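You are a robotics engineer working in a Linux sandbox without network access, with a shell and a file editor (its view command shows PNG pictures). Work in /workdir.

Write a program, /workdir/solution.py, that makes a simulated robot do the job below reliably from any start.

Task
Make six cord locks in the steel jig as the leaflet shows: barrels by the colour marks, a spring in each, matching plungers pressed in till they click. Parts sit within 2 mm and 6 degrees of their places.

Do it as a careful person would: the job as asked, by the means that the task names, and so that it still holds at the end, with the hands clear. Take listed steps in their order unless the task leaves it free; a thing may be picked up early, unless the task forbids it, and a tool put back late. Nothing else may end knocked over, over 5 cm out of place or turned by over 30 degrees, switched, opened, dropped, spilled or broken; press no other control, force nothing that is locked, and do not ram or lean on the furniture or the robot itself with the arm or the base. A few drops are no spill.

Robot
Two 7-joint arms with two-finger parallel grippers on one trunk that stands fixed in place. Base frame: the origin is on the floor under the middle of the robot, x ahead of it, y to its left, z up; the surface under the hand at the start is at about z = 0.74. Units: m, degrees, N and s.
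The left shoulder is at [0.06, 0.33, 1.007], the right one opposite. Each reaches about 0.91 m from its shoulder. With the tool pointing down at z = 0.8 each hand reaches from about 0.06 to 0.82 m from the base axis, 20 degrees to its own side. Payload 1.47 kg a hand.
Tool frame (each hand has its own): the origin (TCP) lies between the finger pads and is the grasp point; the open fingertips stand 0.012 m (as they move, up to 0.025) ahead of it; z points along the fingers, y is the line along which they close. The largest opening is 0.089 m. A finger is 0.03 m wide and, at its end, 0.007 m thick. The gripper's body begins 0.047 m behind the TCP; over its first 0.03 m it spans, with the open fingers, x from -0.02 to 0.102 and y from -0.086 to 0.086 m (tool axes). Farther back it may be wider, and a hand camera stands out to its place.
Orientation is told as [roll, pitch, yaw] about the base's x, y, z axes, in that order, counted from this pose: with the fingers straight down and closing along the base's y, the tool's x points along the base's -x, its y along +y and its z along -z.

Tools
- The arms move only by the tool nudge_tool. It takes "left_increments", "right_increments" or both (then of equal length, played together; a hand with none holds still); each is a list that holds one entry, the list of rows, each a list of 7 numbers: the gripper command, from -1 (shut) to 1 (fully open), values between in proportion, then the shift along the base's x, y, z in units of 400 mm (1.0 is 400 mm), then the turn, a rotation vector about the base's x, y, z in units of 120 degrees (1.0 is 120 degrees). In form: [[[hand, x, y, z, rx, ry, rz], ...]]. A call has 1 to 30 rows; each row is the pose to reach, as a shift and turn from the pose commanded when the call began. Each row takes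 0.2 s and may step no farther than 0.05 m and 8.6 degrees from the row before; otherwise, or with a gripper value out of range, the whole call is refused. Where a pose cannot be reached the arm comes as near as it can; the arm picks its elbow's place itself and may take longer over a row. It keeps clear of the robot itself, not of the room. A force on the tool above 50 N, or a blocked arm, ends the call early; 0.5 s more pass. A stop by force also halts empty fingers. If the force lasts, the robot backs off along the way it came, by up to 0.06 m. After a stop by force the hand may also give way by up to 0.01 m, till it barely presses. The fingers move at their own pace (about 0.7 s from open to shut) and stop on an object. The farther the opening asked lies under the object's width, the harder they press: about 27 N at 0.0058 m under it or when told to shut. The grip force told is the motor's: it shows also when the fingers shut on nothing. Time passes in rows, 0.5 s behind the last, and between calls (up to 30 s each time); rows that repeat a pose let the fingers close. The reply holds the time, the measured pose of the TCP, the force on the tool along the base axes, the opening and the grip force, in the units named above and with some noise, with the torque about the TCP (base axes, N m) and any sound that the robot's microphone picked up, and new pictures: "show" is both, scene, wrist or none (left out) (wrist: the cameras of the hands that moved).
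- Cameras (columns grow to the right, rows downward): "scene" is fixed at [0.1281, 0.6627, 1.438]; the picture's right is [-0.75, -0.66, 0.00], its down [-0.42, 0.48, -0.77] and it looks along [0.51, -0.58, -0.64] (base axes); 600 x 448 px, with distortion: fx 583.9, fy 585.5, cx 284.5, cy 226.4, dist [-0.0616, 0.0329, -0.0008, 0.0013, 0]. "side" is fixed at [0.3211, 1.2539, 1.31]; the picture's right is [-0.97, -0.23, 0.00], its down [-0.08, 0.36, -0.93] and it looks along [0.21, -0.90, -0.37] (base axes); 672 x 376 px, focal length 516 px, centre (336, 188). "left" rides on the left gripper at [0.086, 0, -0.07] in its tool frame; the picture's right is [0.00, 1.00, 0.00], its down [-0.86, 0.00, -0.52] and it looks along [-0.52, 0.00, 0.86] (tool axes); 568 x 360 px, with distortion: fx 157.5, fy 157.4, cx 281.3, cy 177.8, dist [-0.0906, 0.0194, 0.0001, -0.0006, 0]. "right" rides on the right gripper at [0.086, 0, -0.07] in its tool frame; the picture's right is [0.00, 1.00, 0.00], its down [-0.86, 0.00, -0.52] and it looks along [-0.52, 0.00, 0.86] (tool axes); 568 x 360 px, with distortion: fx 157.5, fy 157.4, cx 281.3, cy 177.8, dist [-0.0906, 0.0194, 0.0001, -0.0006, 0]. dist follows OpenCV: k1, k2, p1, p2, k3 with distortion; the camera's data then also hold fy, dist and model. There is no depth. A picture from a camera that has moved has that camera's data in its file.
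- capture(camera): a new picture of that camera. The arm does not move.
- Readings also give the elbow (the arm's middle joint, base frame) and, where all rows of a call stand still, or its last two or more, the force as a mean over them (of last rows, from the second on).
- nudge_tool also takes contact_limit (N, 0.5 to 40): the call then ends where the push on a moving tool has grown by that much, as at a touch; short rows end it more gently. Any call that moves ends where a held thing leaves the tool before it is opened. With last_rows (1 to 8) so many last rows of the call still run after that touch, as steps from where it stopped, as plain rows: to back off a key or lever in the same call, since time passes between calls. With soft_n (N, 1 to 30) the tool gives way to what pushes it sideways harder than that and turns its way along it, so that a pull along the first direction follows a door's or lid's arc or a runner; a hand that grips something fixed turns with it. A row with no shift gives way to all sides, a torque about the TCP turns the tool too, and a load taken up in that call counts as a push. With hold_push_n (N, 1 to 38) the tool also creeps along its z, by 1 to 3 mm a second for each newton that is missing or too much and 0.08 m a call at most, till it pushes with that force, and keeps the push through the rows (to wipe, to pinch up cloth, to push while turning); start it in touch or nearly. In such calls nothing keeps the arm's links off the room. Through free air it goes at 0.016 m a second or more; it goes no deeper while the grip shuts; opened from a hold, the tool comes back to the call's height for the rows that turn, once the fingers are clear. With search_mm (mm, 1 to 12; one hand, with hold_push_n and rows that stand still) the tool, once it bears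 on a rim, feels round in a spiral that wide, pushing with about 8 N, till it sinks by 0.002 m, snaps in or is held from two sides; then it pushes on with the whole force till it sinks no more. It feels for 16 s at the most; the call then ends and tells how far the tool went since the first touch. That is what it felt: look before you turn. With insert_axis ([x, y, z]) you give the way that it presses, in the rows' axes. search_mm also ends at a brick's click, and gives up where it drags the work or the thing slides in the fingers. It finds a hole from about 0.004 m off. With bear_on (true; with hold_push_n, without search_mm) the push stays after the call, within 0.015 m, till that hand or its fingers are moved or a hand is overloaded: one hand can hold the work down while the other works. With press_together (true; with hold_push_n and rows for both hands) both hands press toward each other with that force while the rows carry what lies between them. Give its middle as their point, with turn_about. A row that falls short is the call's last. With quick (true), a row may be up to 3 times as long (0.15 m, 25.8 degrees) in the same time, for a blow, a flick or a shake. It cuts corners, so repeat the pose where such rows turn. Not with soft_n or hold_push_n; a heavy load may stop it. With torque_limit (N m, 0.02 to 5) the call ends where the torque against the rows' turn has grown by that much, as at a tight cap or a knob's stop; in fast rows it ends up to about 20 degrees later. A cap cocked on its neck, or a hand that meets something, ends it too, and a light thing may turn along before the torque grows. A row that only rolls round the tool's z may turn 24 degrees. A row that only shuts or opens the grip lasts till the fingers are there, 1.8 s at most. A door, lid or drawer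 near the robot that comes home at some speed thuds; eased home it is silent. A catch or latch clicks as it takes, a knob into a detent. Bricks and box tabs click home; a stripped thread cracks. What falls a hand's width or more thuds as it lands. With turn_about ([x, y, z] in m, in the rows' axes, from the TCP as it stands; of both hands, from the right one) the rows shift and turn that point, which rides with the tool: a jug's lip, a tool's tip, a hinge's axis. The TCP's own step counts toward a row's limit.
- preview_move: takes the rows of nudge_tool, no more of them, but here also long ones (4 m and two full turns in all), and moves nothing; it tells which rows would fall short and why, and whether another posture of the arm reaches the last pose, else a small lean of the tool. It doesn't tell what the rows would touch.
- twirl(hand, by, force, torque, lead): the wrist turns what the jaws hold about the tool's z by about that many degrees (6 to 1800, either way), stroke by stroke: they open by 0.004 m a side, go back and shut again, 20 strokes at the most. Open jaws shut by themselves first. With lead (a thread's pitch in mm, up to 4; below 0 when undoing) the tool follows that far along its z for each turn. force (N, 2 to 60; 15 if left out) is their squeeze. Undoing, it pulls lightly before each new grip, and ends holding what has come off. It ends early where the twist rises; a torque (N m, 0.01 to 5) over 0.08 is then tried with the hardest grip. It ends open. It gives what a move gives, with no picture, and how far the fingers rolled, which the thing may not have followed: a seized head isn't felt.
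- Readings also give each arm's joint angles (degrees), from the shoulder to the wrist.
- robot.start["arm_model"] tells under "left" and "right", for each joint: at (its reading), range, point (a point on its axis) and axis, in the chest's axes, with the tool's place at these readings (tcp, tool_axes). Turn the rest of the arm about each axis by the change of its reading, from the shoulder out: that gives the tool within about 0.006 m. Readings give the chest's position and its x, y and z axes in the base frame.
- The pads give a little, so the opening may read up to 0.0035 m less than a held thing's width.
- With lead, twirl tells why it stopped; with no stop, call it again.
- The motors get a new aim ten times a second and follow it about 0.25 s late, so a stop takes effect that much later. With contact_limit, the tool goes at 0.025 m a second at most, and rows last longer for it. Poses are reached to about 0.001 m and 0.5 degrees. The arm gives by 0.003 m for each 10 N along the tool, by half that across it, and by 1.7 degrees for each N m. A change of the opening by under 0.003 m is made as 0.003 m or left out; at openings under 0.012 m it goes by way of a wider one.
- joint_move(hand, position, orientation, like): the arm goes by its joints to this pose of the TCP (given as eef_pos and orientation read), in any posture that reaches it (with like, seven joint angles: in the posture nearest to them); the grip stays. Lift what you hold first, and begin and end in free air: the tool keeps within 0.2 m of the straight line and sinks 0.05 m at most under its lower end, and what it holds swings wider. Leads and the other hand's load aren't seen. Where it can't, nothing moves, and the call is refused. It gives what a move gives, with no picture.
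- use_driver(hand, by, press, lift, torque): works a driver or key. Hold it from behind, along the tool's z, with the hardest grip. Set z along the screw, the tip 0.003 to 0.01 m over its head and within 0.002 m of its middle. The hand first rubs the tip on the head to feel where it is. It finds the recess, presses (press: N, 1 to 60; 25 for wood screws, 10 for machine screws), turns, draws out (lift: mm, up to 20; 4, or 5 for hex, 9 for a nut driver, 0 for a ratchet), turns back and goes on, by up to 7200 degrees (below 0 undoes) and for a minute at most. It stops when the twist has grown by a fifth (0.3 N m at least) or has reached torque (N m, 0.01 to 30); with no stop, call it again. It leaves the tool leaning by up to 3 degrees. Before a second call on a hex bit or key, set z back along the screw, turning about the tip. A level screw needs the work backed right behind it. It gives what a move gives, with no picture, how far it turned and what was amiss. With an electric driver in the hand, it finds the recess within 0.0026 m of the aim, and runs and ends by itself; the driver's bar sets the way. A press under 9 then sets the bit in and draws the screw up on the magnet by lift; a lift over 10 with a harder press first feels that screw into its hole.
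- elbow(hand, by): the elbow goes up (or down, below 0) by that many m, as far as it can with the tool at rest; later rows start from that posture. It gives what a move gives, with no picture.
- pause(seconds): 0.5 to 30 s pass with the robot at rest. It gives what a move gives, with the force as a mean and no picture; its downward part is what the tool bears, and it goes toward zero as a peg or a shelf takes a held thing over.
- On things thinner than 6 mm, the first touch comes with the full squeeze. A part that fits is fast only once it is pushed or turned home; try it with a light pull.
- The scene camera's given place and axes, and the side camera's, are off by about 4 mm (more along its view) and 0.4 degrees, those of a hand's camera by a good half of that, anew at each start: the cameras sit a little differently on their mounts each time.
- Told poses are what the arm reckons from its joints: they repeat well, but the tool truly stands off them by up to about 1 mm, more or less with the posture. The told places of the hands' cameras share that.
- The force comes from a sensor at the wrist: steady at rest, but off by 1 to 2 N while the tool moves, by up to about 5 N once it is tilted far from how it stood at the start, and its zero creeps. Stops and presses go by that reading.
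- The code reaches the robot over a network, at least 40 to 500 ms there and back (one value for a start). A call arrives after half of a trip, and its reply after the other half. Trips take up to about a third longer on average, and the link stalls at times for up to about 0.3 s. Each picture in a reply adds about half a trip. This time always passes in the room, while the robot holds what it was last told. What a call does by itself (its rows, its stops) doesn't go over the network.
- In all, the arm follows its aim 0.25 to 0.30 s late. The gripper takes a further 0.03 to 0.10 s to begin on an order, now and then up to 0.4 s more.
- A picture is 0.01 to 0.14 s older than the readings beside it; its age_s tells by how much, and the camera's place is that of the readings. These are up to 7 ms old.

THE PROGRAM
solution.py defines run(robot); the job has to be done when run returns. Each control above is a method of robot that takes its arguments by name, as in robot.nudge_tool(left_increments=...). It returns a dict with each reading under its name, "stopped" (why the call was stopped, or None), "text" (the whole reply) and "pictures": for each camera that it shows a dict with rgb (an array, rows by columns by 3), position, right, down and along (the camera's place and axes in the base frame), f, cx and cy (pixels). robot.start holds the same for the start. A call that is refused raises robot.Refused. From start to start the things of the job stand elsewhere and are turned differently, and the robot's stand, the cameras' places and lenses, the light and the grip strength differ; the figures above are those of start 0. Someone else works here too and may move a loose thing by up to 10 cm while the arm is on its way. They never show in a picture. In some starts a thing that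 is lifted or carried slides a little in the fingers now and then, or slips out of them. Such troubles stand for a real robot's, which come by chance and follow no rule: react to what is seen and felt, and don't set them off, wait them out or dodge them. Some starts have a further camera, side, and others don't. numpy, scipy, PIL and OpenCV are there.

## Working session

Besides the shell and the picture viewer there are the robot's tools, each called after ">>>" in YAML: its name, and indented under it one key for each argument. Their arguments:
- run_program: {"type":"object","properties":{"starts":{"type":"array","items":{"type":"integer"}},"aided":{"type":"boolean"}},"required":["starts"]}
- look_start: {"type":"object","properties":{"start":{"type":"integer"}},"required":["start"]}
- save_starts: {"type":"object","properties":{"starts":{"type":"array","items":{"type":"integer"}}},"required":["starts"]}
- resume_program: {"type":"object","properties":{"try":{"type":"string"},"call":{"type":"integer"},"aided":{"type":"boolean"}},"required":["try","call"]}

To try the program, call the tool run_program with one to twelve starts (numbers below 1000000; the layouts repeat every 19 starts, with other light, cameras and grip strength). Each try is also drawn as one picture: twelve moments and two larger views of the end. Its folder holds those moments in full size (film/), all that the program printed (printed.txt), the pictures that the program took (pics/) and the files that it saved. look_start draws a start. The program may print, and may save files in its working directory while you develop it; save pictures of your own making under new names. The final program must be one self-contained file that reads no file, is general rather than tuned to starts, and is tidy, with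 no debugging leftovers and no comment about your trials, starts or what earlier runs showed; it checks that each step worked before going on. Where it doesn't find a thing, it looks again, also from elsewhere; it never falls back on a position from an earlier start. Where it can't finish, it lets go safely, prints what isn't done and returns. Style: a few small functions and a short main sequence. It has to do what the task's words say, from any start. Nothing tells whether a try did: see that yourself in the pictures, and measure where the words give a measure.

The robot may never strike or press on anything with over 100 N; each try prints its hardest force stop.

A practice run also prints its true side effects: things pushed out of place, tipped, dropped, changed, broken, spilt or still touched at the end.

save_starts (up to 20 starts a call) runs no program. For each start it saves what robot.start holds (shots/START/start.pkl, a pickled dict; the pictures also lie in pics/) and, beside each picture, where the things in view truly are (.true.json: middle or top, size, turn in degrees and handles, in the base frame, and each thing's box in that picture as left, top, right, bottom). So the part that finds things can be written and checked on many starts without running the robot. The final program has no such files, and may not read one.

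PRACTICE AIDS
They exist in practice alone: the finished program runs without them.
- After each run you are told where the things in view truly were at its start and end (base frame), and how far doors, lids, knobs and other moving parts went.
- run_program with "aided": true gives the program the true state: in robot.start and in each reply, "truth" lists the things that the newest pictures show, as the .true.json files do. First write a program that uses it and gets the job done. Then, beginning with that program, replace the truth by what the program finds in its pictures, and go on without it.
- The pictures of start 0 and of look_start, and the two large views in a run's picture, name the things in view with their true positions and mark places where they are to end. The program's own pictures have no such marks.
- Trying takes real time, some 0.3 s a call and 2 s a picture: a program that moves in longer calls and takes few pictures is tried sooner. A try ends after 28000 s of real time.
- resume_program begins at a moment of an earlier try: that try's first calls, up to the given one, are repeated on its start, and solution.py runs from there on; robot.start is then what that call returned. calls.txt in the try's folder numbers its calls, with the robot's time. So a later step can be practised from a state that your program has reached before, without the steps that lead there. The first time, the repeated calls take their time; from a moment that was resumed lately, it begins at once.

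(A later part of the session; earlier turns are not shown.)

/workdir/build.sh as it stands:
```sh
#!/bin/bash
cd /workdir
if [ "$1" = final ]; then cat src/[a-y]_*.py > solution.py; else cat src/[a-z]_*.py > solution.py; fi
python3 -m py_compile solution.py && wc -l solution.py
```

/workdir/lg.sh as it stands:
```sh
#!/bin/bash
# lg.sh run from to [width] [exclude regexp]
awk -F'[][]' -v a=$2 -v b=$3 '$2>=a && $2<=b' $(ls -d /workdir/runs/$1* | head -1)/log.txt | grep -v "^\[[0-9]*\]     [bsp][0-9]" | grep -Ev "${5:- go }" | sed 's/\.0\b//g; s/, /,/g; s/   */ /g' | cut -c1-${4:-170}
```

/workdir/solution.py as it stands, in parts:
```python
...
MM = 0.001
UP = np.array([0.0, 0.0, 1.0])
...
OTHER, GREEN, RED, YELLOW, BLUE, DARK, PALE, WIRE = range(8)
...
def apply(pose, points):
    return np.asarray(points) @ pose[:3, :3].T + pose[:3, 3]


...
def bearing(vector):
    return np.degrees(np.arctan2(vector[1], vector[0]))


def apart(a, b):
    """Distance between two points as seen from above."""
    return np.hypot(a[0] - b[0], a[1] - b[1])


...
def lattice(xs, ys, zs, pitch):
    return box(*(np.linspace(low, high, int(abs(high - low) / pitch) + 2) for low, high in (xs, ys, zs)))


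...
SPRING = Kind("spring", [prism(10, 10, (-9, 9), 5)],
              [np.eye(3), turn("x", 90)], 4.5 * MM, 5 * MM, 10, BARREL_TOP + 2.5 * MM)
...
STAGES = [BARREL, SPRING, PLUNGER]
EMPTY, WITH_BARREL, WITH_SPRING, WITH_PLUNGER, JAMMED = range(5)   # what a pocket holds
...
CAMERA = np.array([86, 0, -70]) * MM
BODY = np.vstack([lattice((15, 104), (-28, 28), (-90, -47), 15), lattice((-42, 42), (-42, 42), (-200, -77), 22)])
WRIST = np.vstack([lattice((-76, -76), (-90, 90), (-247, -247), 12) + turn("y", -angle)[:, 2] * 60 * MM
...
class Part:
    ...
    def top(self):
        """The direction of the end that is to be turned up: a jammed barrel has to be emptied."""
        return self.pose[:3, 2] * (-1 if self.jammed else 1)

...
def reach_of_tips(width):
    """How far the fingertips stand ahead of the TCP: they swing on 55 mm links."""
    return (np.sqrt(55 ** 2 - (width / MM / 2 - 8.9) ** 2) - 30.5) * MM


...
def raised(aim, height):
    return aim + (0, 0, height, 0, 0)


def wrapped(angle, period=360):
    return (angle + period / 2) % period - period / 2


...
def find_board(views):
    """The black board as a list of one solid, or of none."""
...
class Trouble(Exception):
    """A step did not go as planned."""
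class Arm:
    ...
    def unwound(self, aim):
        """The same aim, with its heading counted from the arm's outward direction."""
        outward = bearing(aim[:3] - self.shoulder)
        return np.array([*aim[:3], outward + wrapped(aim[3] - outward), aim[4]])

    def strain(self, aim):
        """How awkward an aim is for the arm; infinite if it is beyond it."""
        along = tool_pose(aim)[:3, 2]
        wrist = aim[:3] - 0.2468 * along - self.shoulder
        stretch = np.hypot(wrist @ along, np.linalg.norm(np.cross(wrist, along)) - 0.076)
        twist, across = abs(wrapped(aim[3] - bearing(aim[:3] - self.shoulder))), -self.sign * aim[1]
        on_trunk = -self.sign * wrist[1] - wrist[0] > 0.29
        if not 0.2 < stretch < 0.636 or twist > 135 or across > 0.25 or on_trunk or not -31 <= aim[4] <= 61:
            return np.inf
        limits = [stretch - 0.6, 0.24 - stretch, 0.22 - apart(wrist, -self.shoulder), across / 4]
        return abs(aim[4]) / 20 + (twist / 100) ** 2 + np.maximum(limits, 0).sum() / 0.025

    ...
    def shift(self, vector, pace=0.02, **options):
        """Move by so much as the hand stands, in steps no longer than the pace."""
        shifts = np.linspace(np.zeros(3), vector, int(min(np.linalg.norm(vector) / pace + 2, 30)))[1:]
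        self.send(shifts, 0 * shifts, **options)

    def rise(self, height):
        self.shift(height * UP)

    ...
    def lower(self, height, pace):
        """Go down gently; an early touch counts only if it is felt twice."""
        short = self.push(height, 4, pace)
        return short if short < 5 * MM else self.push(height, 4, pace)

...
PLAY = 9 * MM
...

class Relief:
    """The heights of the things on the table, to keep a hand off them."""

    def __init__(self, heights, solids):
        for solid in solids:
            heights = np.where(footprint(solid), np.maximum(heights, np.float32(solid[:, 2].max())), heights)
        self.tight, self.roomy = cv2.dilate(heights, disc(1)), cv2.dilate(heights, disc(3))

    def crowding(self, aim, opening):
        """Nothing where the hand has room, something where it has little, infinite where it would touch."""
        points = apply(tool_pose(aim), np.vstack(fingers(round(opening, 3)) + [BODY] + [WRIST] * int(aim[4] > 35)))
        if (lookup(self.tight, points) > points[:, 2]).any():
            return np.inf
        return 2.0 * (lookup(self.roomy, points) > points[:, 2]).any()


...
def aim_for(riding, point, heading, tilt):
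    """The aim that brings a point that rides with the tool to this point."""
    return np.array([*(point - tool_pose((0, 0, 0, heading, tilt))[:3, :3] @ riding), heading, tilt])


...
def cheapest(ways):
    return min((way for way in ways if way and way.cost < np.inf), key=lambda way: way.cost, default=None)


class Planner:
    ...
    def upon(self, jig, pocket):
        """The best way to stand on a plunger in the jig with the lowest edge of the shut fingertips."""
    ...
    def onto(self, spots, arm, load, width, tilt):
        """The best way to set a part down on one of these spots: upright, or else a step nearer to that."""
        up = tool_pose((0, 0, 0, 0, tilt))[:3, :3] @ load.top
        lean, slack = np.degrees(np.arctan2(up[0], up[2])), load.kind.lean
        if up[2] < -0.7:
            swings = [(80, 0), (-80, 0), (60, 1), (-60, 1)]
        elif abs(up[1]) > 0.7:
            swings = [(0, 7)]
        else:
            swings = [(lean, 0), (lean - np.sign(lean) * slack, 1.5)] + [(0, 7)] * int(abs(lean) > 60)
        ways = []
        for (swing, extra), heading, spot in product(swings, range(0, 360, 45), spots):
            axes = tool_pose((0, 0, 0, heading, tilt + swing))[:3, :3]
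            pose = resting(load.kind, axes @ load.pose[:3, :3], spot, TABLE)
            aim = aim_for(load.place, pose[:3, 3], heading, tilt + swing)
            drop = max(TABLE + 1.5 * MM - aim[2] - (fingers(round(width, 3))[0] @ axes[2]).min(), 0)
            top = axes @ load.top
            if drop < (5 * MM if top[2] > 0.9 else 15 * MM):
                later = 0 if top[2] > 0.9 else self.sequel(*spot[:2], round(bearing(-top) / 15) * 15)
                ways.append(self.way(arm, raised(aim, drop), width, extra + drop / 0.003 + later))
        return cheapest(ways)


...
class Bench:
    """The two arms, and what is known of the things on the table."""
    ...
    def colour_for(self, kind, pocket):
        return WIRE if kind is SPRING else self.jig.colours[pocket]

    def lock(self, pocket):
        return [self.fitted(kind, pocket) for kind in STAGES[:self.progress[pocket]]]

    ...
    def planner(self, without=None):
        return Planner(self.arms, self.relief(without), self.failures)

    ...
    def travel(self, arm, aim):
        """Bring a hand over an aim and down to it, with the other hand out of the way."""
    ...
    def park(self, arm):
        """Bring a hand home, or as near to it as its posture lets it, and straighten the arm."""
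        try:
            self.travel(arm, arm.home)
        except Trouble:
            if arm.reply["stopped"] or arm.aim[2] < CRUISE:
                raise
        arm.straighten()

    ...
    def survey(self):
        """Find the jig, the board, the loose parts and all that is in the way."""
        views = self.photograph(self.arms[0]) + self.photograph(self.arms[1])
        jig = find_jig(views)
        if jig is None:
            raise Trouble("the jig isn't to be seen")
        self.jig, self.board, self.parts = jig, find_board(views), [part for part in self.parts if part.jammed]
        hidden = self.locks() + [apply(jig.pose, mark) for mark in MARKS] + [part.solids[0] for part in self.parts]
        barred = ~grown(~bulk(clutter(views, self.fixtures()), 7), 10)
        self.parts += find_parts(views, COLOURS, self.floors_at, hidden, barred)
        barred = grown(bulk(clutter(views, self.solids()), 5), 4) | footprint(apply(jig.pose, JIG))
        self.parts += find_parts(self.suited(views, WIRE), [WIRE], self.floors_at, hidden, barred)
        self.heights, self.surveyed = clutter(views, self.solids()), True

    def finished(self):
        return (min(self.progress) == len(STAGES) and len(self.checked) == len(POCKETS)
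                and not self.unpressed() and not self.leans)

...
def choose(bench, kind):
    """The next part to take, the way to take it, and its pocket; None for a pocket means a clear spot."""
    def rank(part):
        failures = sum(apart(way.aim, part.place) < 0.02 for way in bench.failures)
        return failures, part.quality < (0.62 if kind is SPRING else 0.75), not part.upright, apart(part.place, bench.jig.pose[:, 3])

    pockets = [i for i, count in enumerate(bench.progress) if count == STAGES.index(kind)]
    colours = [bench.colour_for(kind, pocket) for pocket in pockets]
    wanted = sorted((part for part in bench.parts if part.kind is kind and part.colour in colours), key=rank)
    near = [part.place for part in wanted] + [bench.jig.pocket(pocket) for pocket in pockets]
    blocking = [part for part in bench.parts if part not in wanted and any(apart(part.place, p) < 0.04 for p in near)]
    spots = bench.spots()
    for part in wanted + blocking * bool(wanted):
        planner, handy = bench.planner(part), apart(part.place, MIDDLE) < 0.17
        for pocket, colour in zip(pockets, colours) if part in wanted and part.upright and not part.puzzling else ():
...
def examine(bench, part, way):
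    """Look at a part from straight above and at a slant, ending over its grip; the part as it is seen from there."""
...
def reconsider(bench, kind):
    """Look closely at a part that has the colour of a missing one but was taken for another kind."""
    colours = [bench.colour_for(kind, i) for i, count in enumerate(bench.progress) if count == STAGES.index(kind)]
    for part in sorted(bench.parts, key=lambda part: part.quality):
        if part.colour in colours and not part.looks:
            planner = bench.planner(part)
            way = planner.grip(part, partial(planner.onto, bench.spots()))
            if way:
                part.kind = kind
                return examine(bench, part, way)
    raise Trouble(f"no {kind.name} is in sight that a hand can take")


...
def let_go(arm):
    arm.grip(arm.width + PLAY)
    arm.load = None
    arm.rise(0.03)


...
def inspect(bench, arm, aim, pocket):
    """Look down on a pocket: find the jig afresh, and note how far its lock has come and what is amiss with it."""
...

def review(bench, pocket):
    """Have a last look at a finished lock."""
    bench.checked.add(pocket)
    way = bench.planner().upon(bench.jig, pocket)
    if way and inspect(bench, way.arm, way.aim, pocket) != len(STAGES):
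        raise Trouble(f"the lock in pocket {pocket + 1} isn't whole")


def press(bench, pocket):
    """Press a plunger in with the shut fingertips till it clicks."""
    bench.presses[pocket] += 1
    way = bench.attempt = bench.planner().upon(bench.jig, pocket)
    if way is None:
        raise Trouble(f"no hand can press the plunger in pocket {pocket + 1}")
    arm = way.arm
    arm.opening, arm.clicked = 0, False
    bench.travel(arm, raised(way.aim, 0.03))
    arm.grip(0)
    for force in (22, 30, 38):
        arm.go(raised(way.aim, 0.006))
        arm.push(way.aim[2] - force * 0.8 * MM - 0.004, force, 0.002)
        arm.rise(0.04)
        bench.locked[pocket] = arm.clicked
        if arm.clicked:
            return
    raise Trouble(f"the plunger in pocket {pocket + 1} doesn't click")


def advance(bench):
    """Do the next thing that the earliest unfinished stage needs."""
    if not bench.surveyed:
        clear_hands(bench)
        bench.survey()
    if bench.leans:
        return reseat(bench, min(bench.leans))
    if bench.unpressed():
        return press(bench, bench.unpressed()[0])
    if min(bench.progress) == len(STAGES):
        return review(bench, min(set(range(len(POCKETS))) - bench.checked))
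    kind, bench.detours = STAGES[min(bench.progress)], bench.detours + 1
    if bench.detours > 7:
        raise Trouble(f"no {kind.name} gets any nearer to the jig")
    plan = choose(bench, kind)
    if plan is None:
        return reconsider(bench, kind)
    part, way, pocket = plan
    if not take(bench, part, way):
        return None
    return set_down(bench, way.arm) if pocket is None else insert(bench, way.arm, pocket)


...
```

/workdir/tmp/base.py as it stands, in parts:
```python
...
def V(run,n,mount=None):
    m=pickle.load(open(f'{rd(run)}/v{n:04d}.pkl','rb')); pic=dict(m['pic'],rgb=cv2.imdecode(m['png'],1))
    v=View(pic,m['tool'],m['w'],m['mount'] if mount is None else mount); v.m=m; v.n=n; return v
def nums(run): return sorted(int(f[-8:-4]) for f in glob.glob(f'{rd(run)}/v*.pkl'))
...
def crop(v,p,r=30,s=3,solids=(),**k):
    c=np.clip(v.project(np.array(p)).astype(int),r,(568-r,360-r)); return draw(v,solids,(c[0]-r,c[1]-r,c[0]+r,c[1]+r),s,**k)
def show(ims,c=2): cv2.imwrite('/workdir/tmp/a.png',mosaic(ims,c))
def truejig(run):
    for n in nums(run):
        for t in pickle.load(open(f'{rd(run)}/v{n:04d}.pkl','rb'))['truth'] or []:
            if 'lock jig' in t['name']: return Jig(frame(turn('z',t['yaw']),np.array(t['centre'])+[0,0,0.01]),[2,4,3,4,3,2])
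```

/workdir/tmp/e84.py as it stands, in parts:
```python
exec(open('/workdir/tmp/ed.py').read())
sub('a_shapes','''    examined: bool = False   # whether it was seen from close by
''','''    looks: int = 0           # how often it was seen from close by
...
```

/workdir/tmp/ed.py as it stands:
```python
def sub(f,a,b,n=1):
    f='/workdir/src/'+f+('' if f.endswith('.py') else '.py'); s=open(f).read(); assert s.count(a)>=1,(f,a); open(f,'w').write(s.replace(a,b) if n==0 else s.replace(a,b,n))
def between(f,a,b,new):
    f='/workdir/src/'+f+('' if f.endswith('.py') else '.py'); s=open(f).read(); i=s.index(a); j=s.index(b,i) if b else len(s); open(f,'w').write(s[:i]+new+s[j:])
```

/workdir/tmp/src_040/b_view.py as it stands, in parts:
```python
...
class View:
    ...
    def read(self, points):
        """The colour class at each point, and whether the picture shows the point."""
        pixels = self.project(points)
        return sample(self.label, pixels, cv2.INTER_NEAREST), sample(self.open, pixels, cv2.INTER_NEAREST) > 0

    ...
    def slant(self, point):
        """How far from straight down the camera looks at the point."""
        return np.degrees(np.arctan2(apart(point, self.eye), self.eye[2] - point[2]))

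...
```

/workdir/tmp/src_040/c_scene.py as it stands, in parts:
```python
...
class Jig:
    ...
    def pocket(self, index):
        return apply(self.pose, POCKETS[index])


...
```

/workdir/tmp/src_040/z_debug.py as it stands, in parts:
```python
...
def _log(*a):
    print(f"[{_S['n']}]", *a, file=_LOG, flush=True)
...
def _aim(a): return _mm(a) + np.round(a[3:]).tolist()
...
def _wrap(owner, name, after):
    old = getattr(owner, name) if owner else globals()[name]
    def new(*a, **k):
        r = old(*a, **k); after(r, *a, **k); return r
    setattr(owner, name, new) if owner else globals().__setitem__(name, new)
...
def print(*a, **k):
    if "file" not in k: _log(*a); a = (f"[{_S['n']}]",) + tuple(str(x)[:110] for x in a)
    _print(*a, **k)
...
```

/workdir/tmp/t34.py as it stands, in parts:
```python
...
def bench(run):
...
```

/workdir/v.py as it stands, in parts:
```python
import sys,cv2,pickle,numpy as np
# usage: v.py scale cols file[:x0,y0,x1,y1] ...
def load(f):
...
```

View /workdir/tmp/a.png

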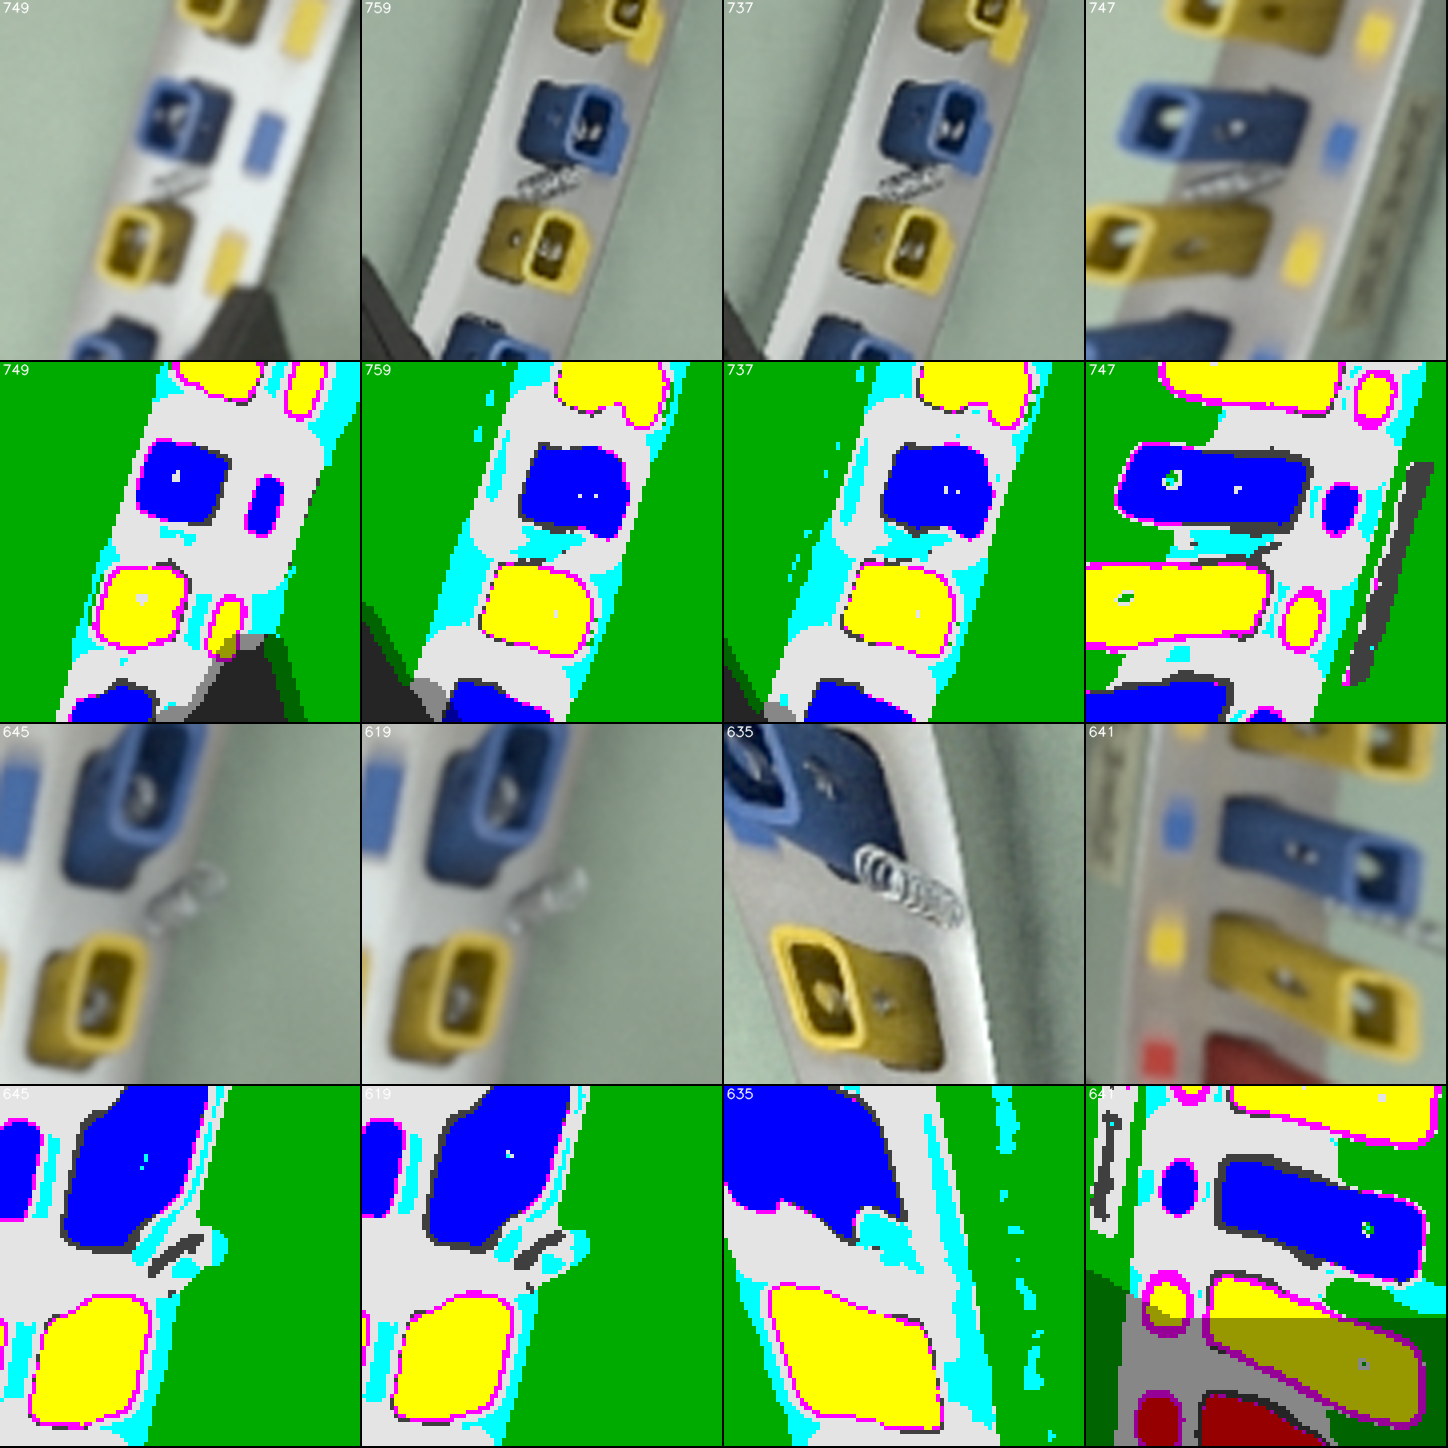

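```bash
cd /workdir; cp -r src tmp/src_041; ls tmp/*.py; cat tmp/ed.py; cat tmp/exp8.py 2>/dev/null | head -50; ./lg.sh 038_start45 262 392 200 | grep -E "Trouble|MISSED|survey|CHOOSE|seen.*TRUE" | cut -c1-190 | tail -12
```

```text
tmp/base.py
tmp/check.py
tmp/ds.py
tmp/e1.py
tmp/e10.py
tmp/e11.py
tmp/e12.py
tmp/e2.py
tmp/e3.py
tmp/e4.py
tmp/e5.py
tmp/e6.py
tmp/e7.py
tmp/e8.py
tmp/e80.py
tmp/e81.py
tmp/e82.py
tmp/e83.py
tmp/e84.py
tmp/e9.py
tmp/ed.py
tmp/exp1.py
tmp/exp10.py
tmp/exp11.py
tmp/exp2.py
tmp/exp3.py
tmp/exp4.py
tmp/exp5.py
tmp/exp6.py
tmp/exp7.py
tmp/exp8.py
tmp/exp9.py
tmp/fake.py
tmp/final_041.py
tmp/fk.py
tmp/last.py
tmp/last6.py
tmp/m.py
tmp/mp.py
tmp/post.py
tmp/q.py
tmp/solution_008.py
tmp/t.py
tmp/t1.py
tmp/t10.py
tmp/t11.py
tmp/t12.py
tmp/t13.py
tmp/t14.py
tmp/t2.py
tmp/t20.py
tmp/t21.py
tmp/t22.py
tmp/t23.py
tmp/t24.py
tmp/t25.py
tmp/t26.py
tmp/t27.py
tmp/t28.py
tmp/t29.py
tmp/t3.py
tmp/t30.py
tmp/t31.py
tmp/t32.py
tmp/t33.py
tmp/t34.py
tmp/t35.py
tmp/t4.py
tmp/t40.py
tmp/t41.py
tmp/t42.py
tmp/t43.py
tmp/t44.py
tmp/t45.py
tmp/t46.py
tmp/t47.py
tmp/t48.py
tmp/t49.py
tmp/t5.py
tmp/t50.py
tmp/t51.py
tmp/t52.py
tmp/t53.py
tmp/t54.py
tmp/t55.py
tmp/t56.py
tmp/t57.py
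tmp/t6.py
tmp/t60.py
tmp/t61.py
tmp/t62.py
tmp/t63.py
tmp/t64.py
tmp/t65.py
tmp/t66.py
tmp/t67.py
tmp/t68.py
tmp/t69.py
tmp/t7.py
tmp/t70.py
tmp/t71.py
tmp/t72.py
tmp/t73.py
tmp/t74.py
tmp/t75.py
tmp/t76.py
tmp/t77.py
tmp/t78.py
tmp/t79.py
tmp/t8.py
tmp/t80.py
tmp/t9.py
tmp/under.py
tmp/verdict.py
def sub(f,a,b,n=1):
    f='/workdir/src/'+f+('' if f.endswith('.py') else '.py'); s=open(f).read(); assert s.count(a)>=1,(f,a); open(f,'w').write(s.replace(a,b) if n==0 else s.replace(a,b,n))
def between(f,a,b,new):
    f='/workdir/src/'+f+('' if f.endswith('.py') else '.py'); s=open(f).read(); i=s.index(a); j=s.index(b,i) if b else len(s); open(f,'w').write(s[:i]+new+s[j:])

_sw=Arm.swing
def _s(self,aim,like):
    try: _sw(self,aim,like); print(self.side,aim,"ok",self.angles)
    except Exception as e: print(self.side,aim,"refused",e); raise
Arm.swing=_s
def run(robot):
    print(robot.start["left_joint angles"]); Bench(robot)
[354] seen plunger3@[671.6,-154.5,760.7] up=[-0,-0,1] yaw=91 q=0.86 TRUE red plunger d=[46.4,-0.5,0.3] yaw=-90 tilt=0
[354] CHOOSE nothing
[358] seen plunger3@[717.7,-212.5,760.7] up=[-0,-0,1] yaw=91 q=0.87 TRUE yellplunger d=[0.3,-0.5,0.3] yaw=-90 tilt=0
[358] CHOOSE nothing
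[358] Trouble: no barrel is in sight that a hand can take
[378] survey jig [679.5,85.1,760] -46.5 [3,4,3,4,3,2] board 1 progress [1,1,1,1,0,1] {'barrel': 0,'spring': 9,'plunger': 6} mounts [[1,1.9,1.6],[0.8,1.9,4.6]]
[378] CHOOSE nothing
[384] seen plunger3@[671.5,-154.5,760.8] up=[-0,-0,1] yaw=91 q=0.84 TRUE red plunger d=[46.5,-0.5,0.2] yaw=-90 tilt=0
[384] CHOOSE nothing
[388] seen plunger3@[718,-214.9,760.8] up=[0,-0,1] yaw=90 q=0.88 TRUE yellplunger d=[-0,1.9,0.2] yaw=-90 tilt=0
[388] CHOOSE nothing
[388] Trouble: no barrel is in sight that a hand can take
```

```bash
cd /workdir; ./lg.sh 038_start45 0 380 200 | grep -E "Trouble|survey|inspect|MISSED" | cut -c1-170; cat tmp/exp11.py
```

```text
[22] survey jig [679.3,85,760] -46.4 [2,4,3,4,3,2] board 1 progress [0,0,0,0,0,0] {'barrel': 6,'spring': 7,'plunger': 6} mounts [[1.5,2.1,1.5],[1.9,1.8,4.4]]
[32] inspect 1 -> 0 
[40] inspect 1 -> 1 TRUE blue barrel d=[0.2,0.3,0] yaw=-46 tilt=0
[54] Trouble: DROP barrel2 near [548.2,231.2,856.1,-46,0]
[76] survey jig [679.4,84.8,760] -46.4 [2,4,3,4,3,2] board 1 progress [0,1,0,0,0,0] {'barrel': 5,'spring': 9,'plunger': 6} mounts [[1.6,1.9,1.5],[1.6,1.9,4.7]]
[86] inspect 0 -> 0 
[92] inspect 0 -> 1 TRUE red barrel d=[0.5,0.2,0] yaw=-46 tilt=0
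[102] Trouble: DROP barrel3 near [633.9,245.2,856.2,-26,0]
[124] survey jig [679.2,85,760] -46.5 [2,4,3,4,3,2] board 1 progress [1,1,0,0,0,0] {'barrel': 4,'spring': 11,'plunger': 6} mounts [[1.4,2.3,1.7],[1.3,1.8,4.7]]
[134] inspect 3 -> 0 
[141] inspect 3 -> 1 TRUE blue barrel d=[-0.2,-0.5,0] yaw=133 tilt=0
[151] Trouble: DROP barrel3 near [618.8,158.3,855.5,-46,10]
[173] survey jig [679,84.4,760] -46.3 [3,4,3,4,3,2] board 1 progress [1,1,0,1,0,0] {'barrel': 3,'spring': 10,'plunger': 6} mounts [[1.4,2.2,2],[1.3,1.7,4.5]]
[201] Trouble: DROP barrel3 near [606,45.3,855.8,44,-0]
[223] survey jig [679.2,84.5,760] -46.4 [2,4,3,4,3,2] board 1 progress [1,1,0,1,0,0] {'barrel': 3,'spring': 9,'plunger': 6} mounts [[1.4,2.2,1.6],[1.3,1.9,4.9]]
[233] Trouble: DROP barrel3 near [609.4,167.2,855.9,-46,0]
[255] survey jig [679.2,84.7,760] -46.4 [3,4,3,4,3,2] board 1 progress [1,1,0,1,0,0] {'barrel': 2,'spring': 8,'plunger': 6} mounts [[1.1,2,1.8],[1,1.6,4.6]]
[265] Trouble: DROP barrel2 near [467.2,160.6,855.8,4,-10]
[287] survey jig [679.2,84.6,760] -46.4 [2,4,3,4,3,2] board 1 progress [1,1,0,1,0,0] {'barrel': 2,'spring': 10,'plunger': 6} mounts [[1.2,1.9,1.8],[1,1.4,4.6]]
[311] inspect 2 -> 0 
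[317] inspect 2 -> 1 TRUE yell barrel d=[0.7,-0.2,0] yaw=-46 tilt=0
[342] inspect 5 -> 0 
[348] inspect 5 -> 1 TRUE red barrel d=[0.6,0.6,0] yaw=-47 tilt=0
[358] Trouble: no barrel is in sight that a hand can take
[378] survey jig [679.5,85.1,760] -46.5 [3,4,3,4,3,2] board 1 progress [1,1,1,1,0,1] {'barrel': 0,'spring': 9,'plunger': 6} mounts [[1,1.9,1.6],[0.8,1.9,4.6]]

_E = dict(rng=np.random.default_rng(), k=int(np.random.default_rng().integers(3)), cover=9.5, out=[])
def _set(cover):
    up = (9.5 - cover) * MM
    SPRING.grip, SPRING.depth, SPRING.seat, _E["cover"] = 4.5 * MM + up / 2, 5 * MM - up / 2, BARREL_TOP + 2.5 * MM - up, cover
_choose = choose
def choose(bench, kind):
    _set(9.5); r = _choose(bench, kind)
    if kind is SPRING and r and r[2] is not None and abs(r[1].aim[4]) <= 10:
        _E["k"] += 1; _set((9.5, 5.5, 3)[_E["k"] % 3])
    return r
_lu = line_up
def line_up(bench, arm, aim, pocket):
    aim = _lu(bench, arm, aim, pocket); ax = bench.jig.pose[:3, 0]
    _E["target"], _E["ax"], _E["pocket"] = aim.copy(), ax, pocket
    aim = aim + (*ax * _E["rng"].uniform(0.5, 1.6) * MM * _E["rng"].choice([-1, 1]), 0, 0)
    arm.go(raised(aim, 0.02))
    return aim
_lg = let_go
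def let_go(arm):
    if arm.load.kind is not SPRING or "target" not in _E: return _lg(arm)
    t = _E.pop("target"); a = (arm.tool[:3, 3] - t[:3]) @ _E["ax"]; z = arm.tool[2, 3] - t[2]
    arm.grip(arm.width + PLAY); b = (arm.tool[:3, 3] - t[:3]) @ _E["ax"]
    _E["row"] = [_E["cover"], round(a / MM, 1), round(b / MM, 1), round(z / MM, 1), round(arm.aim[4])]
    arm.load = None; arm.rise(0.03)
_ct = contents
def contents(view, pose, colour, expected):
    r = _ct(view, pose, colour, expected)
    if "row" in _E:
        T = [t for t in _S["truth"] if "spring" in t["name"] and apart(t["centre"], pose[:3, 3]) < 0.009]
        _E["out"].append(_E.pop("row") + [r] + ([round(T[0]["centre"][2] * 1000), T[0]["tilt"], round((T[0]["centre"] - pose[:3, 3]) @ _E["ax"] / MM)] if T else [0, 0, 0]))
        _pk.dump(_E["out"], open("out.pkl", "wb"))
    return WITH_SPRING if r == JAMMED else r
Bench.finished = lambda b: min(b.progress) >= 2
def withdraw(bench): pass
def report(bench): pass
```

```bash
cd /workdir; ./lg.sh 038_start45 140 380 220 | grep -E "CHOOSE|^\[(173|223|255|287)\] [a-z][0-9]|in hand" | cut -c1-170; cat > tmp/q.py <<'E'
from base import *
run='038_start45'; ims=[]
J=truejig(run); p=J.pocket(0)
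for n in (173,223,255,378):
    vs=[V(run,k) for k in [k for k in nums(run) if k<=n][-12:]]
    for v in vs:
        for t in v.m['truth'] or []:
            if 'yellow flat barrel' in t['name']: print(n,v.n,t['centre'],t['tilt'])
    vs=sorted((v for v in vs if v.read(np.array([p]))[1][0]),key=lambda v:v.slant(p))[:2]
    ims+=[crop(v,p,60,3) for v in vs]
show(ims,4)
E
cd tmp; python3 q.py | awk '{$2="";print}' | sort -u | head -30
```

```text
[141] CHOOSE barrel3@[585.7,416,754.9] up=[0,0,1] yaw=151 q=0.80 left [587,415.2,781.1,-29,20] cost 2.2 pocket 2
[173] CHOOSE barrel3@[594.3,136.2,769] up=[0,-1,0] yaw=0 q=0.86 right [594.4,117.6,786.7,90,60] cost 8.6 pocket None
[189] CHOOSE barrel3@[540,20.4,754.8] up=[0,-0,1] yaw=-135 q=0.81 left [540,20.3,777.2,-45,0] cost 2.4 pocket 2
[223] CHOOSE barrel3@[602.1,43,754.7] up=[0,0,1] yaw=122 q=0.87 left [602.1,43,777.2,-58,0] cost 3.2 pocket 2
[255] CHOOSE barrel2@[542.3,161.7,752.8] up=[0.56,0.83,-0] yaw=172 q=0.84 left [538.8,164.1,770.2,-34,-10] cost 12.2 pocket None
[287] CHOOSE barrel3@[622.4,266,748.8] up=[-0.91,-0.41,-0] yaw=114 q=0.87 left [605.5,258.3,766.4,24,60] cost 6.7 pocket None
[300] CHOOSE barrel3@[519.8,60.2,754.6] up=[-0,-0,1] yaw=90 q=0.87 left [519.8,60.2,777,-0,0] cost 3.4 pocket 2
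[311] in hand TRUE yell barrel d=[0.4,0.6,0.4] yaw=-46 tilt=1 w 26
[317] CHOOSE barrel2@[448.9,170,749.2] up=[0.18,0.98,-0] yaw=169 q=0.86 left [452.3,188.3,766.9,-101,60] cost 5.2 pocket None
[330] CHOOSE barrel2@[460.5,120.2,756] up=[-0,-0,1] yaw=-135 q=0.86 left [461.6,121.2,782.1,45,20] cost 3.4 pocket 5
[342] in hand TRUE red barrel d=[0.4,0.1,0.7] yaw=-46 tilt=10 w 18
[348] CHOOSE nothing
[354] CHOOSE nothing
[358] CHOOSE nothing
[378] CHOOSE nothing
173  [0.583, 0.42, 0.755] 0
173  [0.594, 0.138, 0.769] 90
173  [0.622, 0.267, 0.749] 90
223  [0.54, 0.02, 0.755] 0
223  [0.594, 0.138, 0.769] 90
223  [0.602, 0.043, 0.755] 0
223  [0.622, 0.267, 0.749] 90
255  [0.602, 0.043, 0.755] 0
255  [0.609, 0.17, 0.795] 0
255  [0.622, 0.267, 0.749] 90
378  [0.61, 0.17, 0.795] 0
378  [0.669, 0.105, 0.765] 0
```

View /workdir/tmp/a.png

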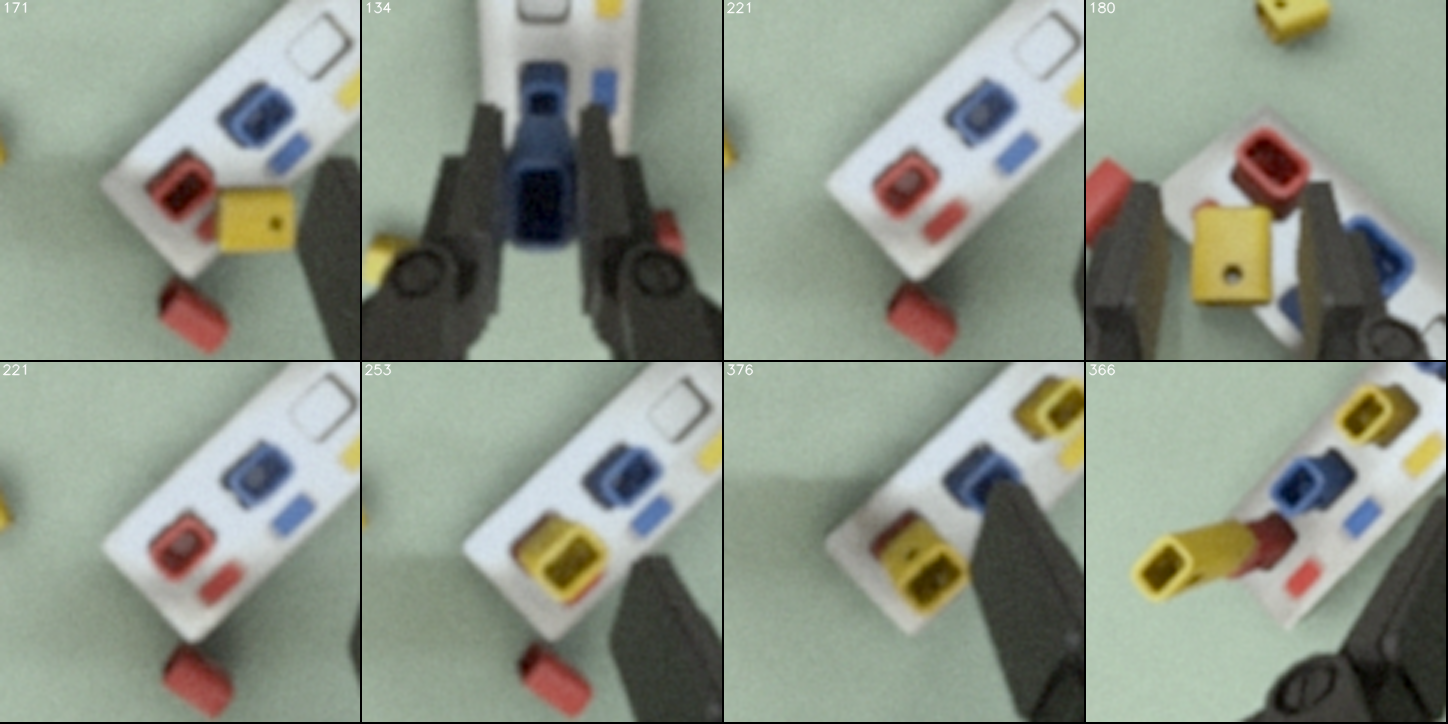

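```bash
cd /workdir; cat > tmp/p1.py <<'E'
from ed import *
sub('a_shapes','lattice((-42, 42), (-42, 42), (-200, -77), 22)','lattice((-55, 42), (-42, 42), (-200, -77), 17)')
sub('d_arm','0.24 - stretch,','0.24 + aim[4] / 500 - stretch,')
sub('e_plan','''                ways.append(self.way(arm, raised(aim, drop), width, extra + drop / 0.003 + later))
        return cheapest(ways)
''','''                later += arm.strain(np.append(aim[:4], tilt)) - tilt / 20 if load.jammed and top[2] > 0.7 else 0
                ways.append(self.way(arm, raised(aim, drop), width, extra + drop / 0.003 + later))
        return cheapest(ways)

    def along(self, jig, start, end, angle, opening):
        """The ways over as much of a stroke as one hand can make with its fingertips just off the jig."""
        points = apply(jig.pose, np.linspace((*start, 4), (*end, 4), 12) * MM)
        tips, strokes = reach_of_tips(opening) * UP, []
        for arm, heading in product(self.arms, bearing(jig.pose[:, 0]) + np.array([angle, angle + 180])):
            ways = [self.way(arm, aim_for(tips, point, heading, 0), opening - PLAY) for point in points]
            strokes.append([way for way in ways if way.cost < np.inf])
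        return max(strokes, key=lambda ways: (len(ways), -sum(way.cost for way in ways)))
''')
sub('e_plan','''

class Relief:''','''
# strokes between and beside the barrels: from and to (mm on the jig), the hand's angle to the jig, its opening
STROKES = [((x, -50), (x, 50), 90, 37 * MM) for x in (-110, -22, 66, 110)] + [
    ((-160, -24), (150, -24), 75, 0), ((-160, 36), (150, 36), 105, 0)]


class Relief:''')
sub('f_job','''        except Trouble:
            if arm.reply["stopped"]''','''        except (Trouble, arm.robot.Refused):
            if arm.reply["stopped"]''')
sub('f_job','''        self.jig, self.board, self.parts = jig, find_board(views), [part for part in self.parts if part.jammed]
''','''        self.jig = replace(self.jig or jig, pose=jig.pose)
        self.board, self.parts = find_board(views), [part for part in self.parts if part.jammed]
''')
sub('f_job','''    def finished(self):''','''    def waiting(self, kind):
        """The pockets that need this kind of part next."""
        return [pocket for pocket, count in enumerate(self.progress) if count == STAGES.index(kind)]

    def finished(self):''')
sub('f_job','pockets = [i for i, count in enumerate(bench.progress) if count == STAGES.index(kind)]','pockets = bench.waiting(kind)')
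sub('f_job','[bench.colour_for(kind, i) for i, count in enumerate(bench.progress) if count == STAGES.index(kind)]','[bench.colour_for(kind, pocket) for pocket in bench.waiting(kind)]')
sub('f_job','''    """Look closely at a part that has the colour of a missing one but was taken for another kind."""''','''    """Look closely at a part that has the colour of a missing one but was taken for another kind, if there is one."""''')
sub('f_job','''                return examine(bench, part, way)
    raise Trouble(f"no {kind.name} is in sight that a hand can take")
''','''                return examine(bench, part, way)
    return None
''')
between('f_job','def review(','def press(','''def look_into(bench, pocket):
    """What an empty hand sees in a pocket; what is known of it, if no hand gets there."""
    way = bench.planner().upon(bench.jig, pocket)
    return inspect(bench, way.arm, way.aim, pocket) if way else bench.progress[pocket]


def review(bench, pocket):
    """Have a last look at a finished lock."""
    bench.checked.add(pocket)
    if look_into(bench, pocket) != WITH_PLUNGER:
        raise Trouble(f"the lock in pocket {pocket + 1} isn't whole")


def comb(bench):
    """Brush the jig off with the fingertips: a spring that lies on the steel can't be seen or taken there."""
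    for *line, opening in STROKES:
        ways = bench.planner().along(bench.jig, *line, opening)
        if len(ways) > 1:
            arm, start, end = ways[0].arm, ways[0].aim, ways[-1].aim
            arm.opening = opening
            bench.travel(arm, raised(start, 0.03))
            if arm.lower(start[2], 0.005) < 2 * MM:
                arm.shift((end - start)[:3], 0.01, contact_limit=6)
            arm.rise(0.04)


def search(bench, kind):
    """Look for a missing part among the others, then in the jig, and at last on it."""
    pockets = bench.waiting(kind)
    if reconsider(bench, kind) or any(look_into(bench, pocket) != STAGES.index(kind) for pocket in pockets):
        return
    if kind is SPRING and bench.troubles % 4 == 2:
        comb(bench)
    raise Trouble(f"no {kind.name} is in sight that a hand can take")


''')
sub('f_job','return reconsider(bench, kind)\n    part, way','return search(bench, kind)\n    part, way')
E
cd tmp; python3 p1.py; cd ..; grep -n "^class Bench\|^def lookout\|^MIDDLE" src/*.py; ./build.sh
cat > tmp/exp12.py <<'E'

_X = dict(rng=np.random.default_rng(), left=2, orig=None, base=0)
_choose = choose
def choose(bench, kind):
    if kind is not SPRING or _X["left"] > 0: return _choose(bench, kind)
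    keep = bench.parts
    ign = [p for p in keep if p.kind is SPRING and (any(apart(p.place, q) < 0.012 for q in _X["orig"]) or apart(p.place, bench.jig.pose[:, 3]) > 0.22)]
    for p in ign: p.colour = 99
    r = _choose(bench, kind)
    for p in ign: p.colour = WIRE
    return r
_rec = reconsider
def reconsider(bench, kind): return None if kind is SPRING else _rec(bench, kind)
_ins = insert
def insert(bench, arm, pocket):
    if arm.load.kind is not SPRING or _X["left"] == 0: return _ins(bench, arm, pocket)
    rng = _X["rng"]
    while True:
        x, y = rng.uniform(-125, 125), rng.uniform(-24, 24)
        if y > -10 and y < 22 and abs(wrapped(x + 110, 44)) < 19: continue
        p = apply(bench.jig.pose, np.array([x, y, 34]) * MM)
        aim = arm.unwound(aim_for(arm.load.place, p, arm.aim[3] if abs(wrapped(arm.aim[3])) < 60 else 0, arm.tilt + rng.choice([0, 10])))
        if arm.strain(aim) < 9: break
    bench.travel(arm, aim); let_go(arm); _X["left"] -= 1
    _log("PLACED", round(x), round(y)); bench.detours = 0
    _X["orig"] = [p.place for p in bench.parts if p.kind is SPRING]
    if _X["left"] == 0: raise Trouble("PLACED")
_sv = Bench.survey
def _s2(b):
    _sv(b); T = {tuple(np.round(np.array(t["centre"]) * 300)): t for t in sum(_S["all"], []) if "spring" in t["name"]}
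    Q = [(np.round(apply(np.linalg.inv(b.jig.pose), np.array(t["centre"])) * 1000).astype(int).tolist(), t["tilt"]) for t in T.values()]
    _log("NEAR", [q for q in Q if abs(q[0][0]) < 200 and abs(q[0][1]) < 100])
Bench.survey = _s2
_wrap(Arm, "shift", lambda r, a, v, *x, **k: k.get("contact_limit") == 6 and _log("   STROKE", a.side, _mm(v), _aim(a.aim), a.reply["stopped"]))
Bench.finished = lambda b: sum(p >= 2 for p in b.progress) >= 2 or (b.troubles > 7)
def withdraw(bench): pass
def report(bench): print(bench.progress)
E
cat tmp/exp12.py >> solution.py
```

```text
src/f_job.py:5:MIDDLE = (0.45, 0.03)
src/f_job.py:8:class Bench:
src/f_job.py:130:def lookout(arm, aim, point, relief):
1540 solution.py
```

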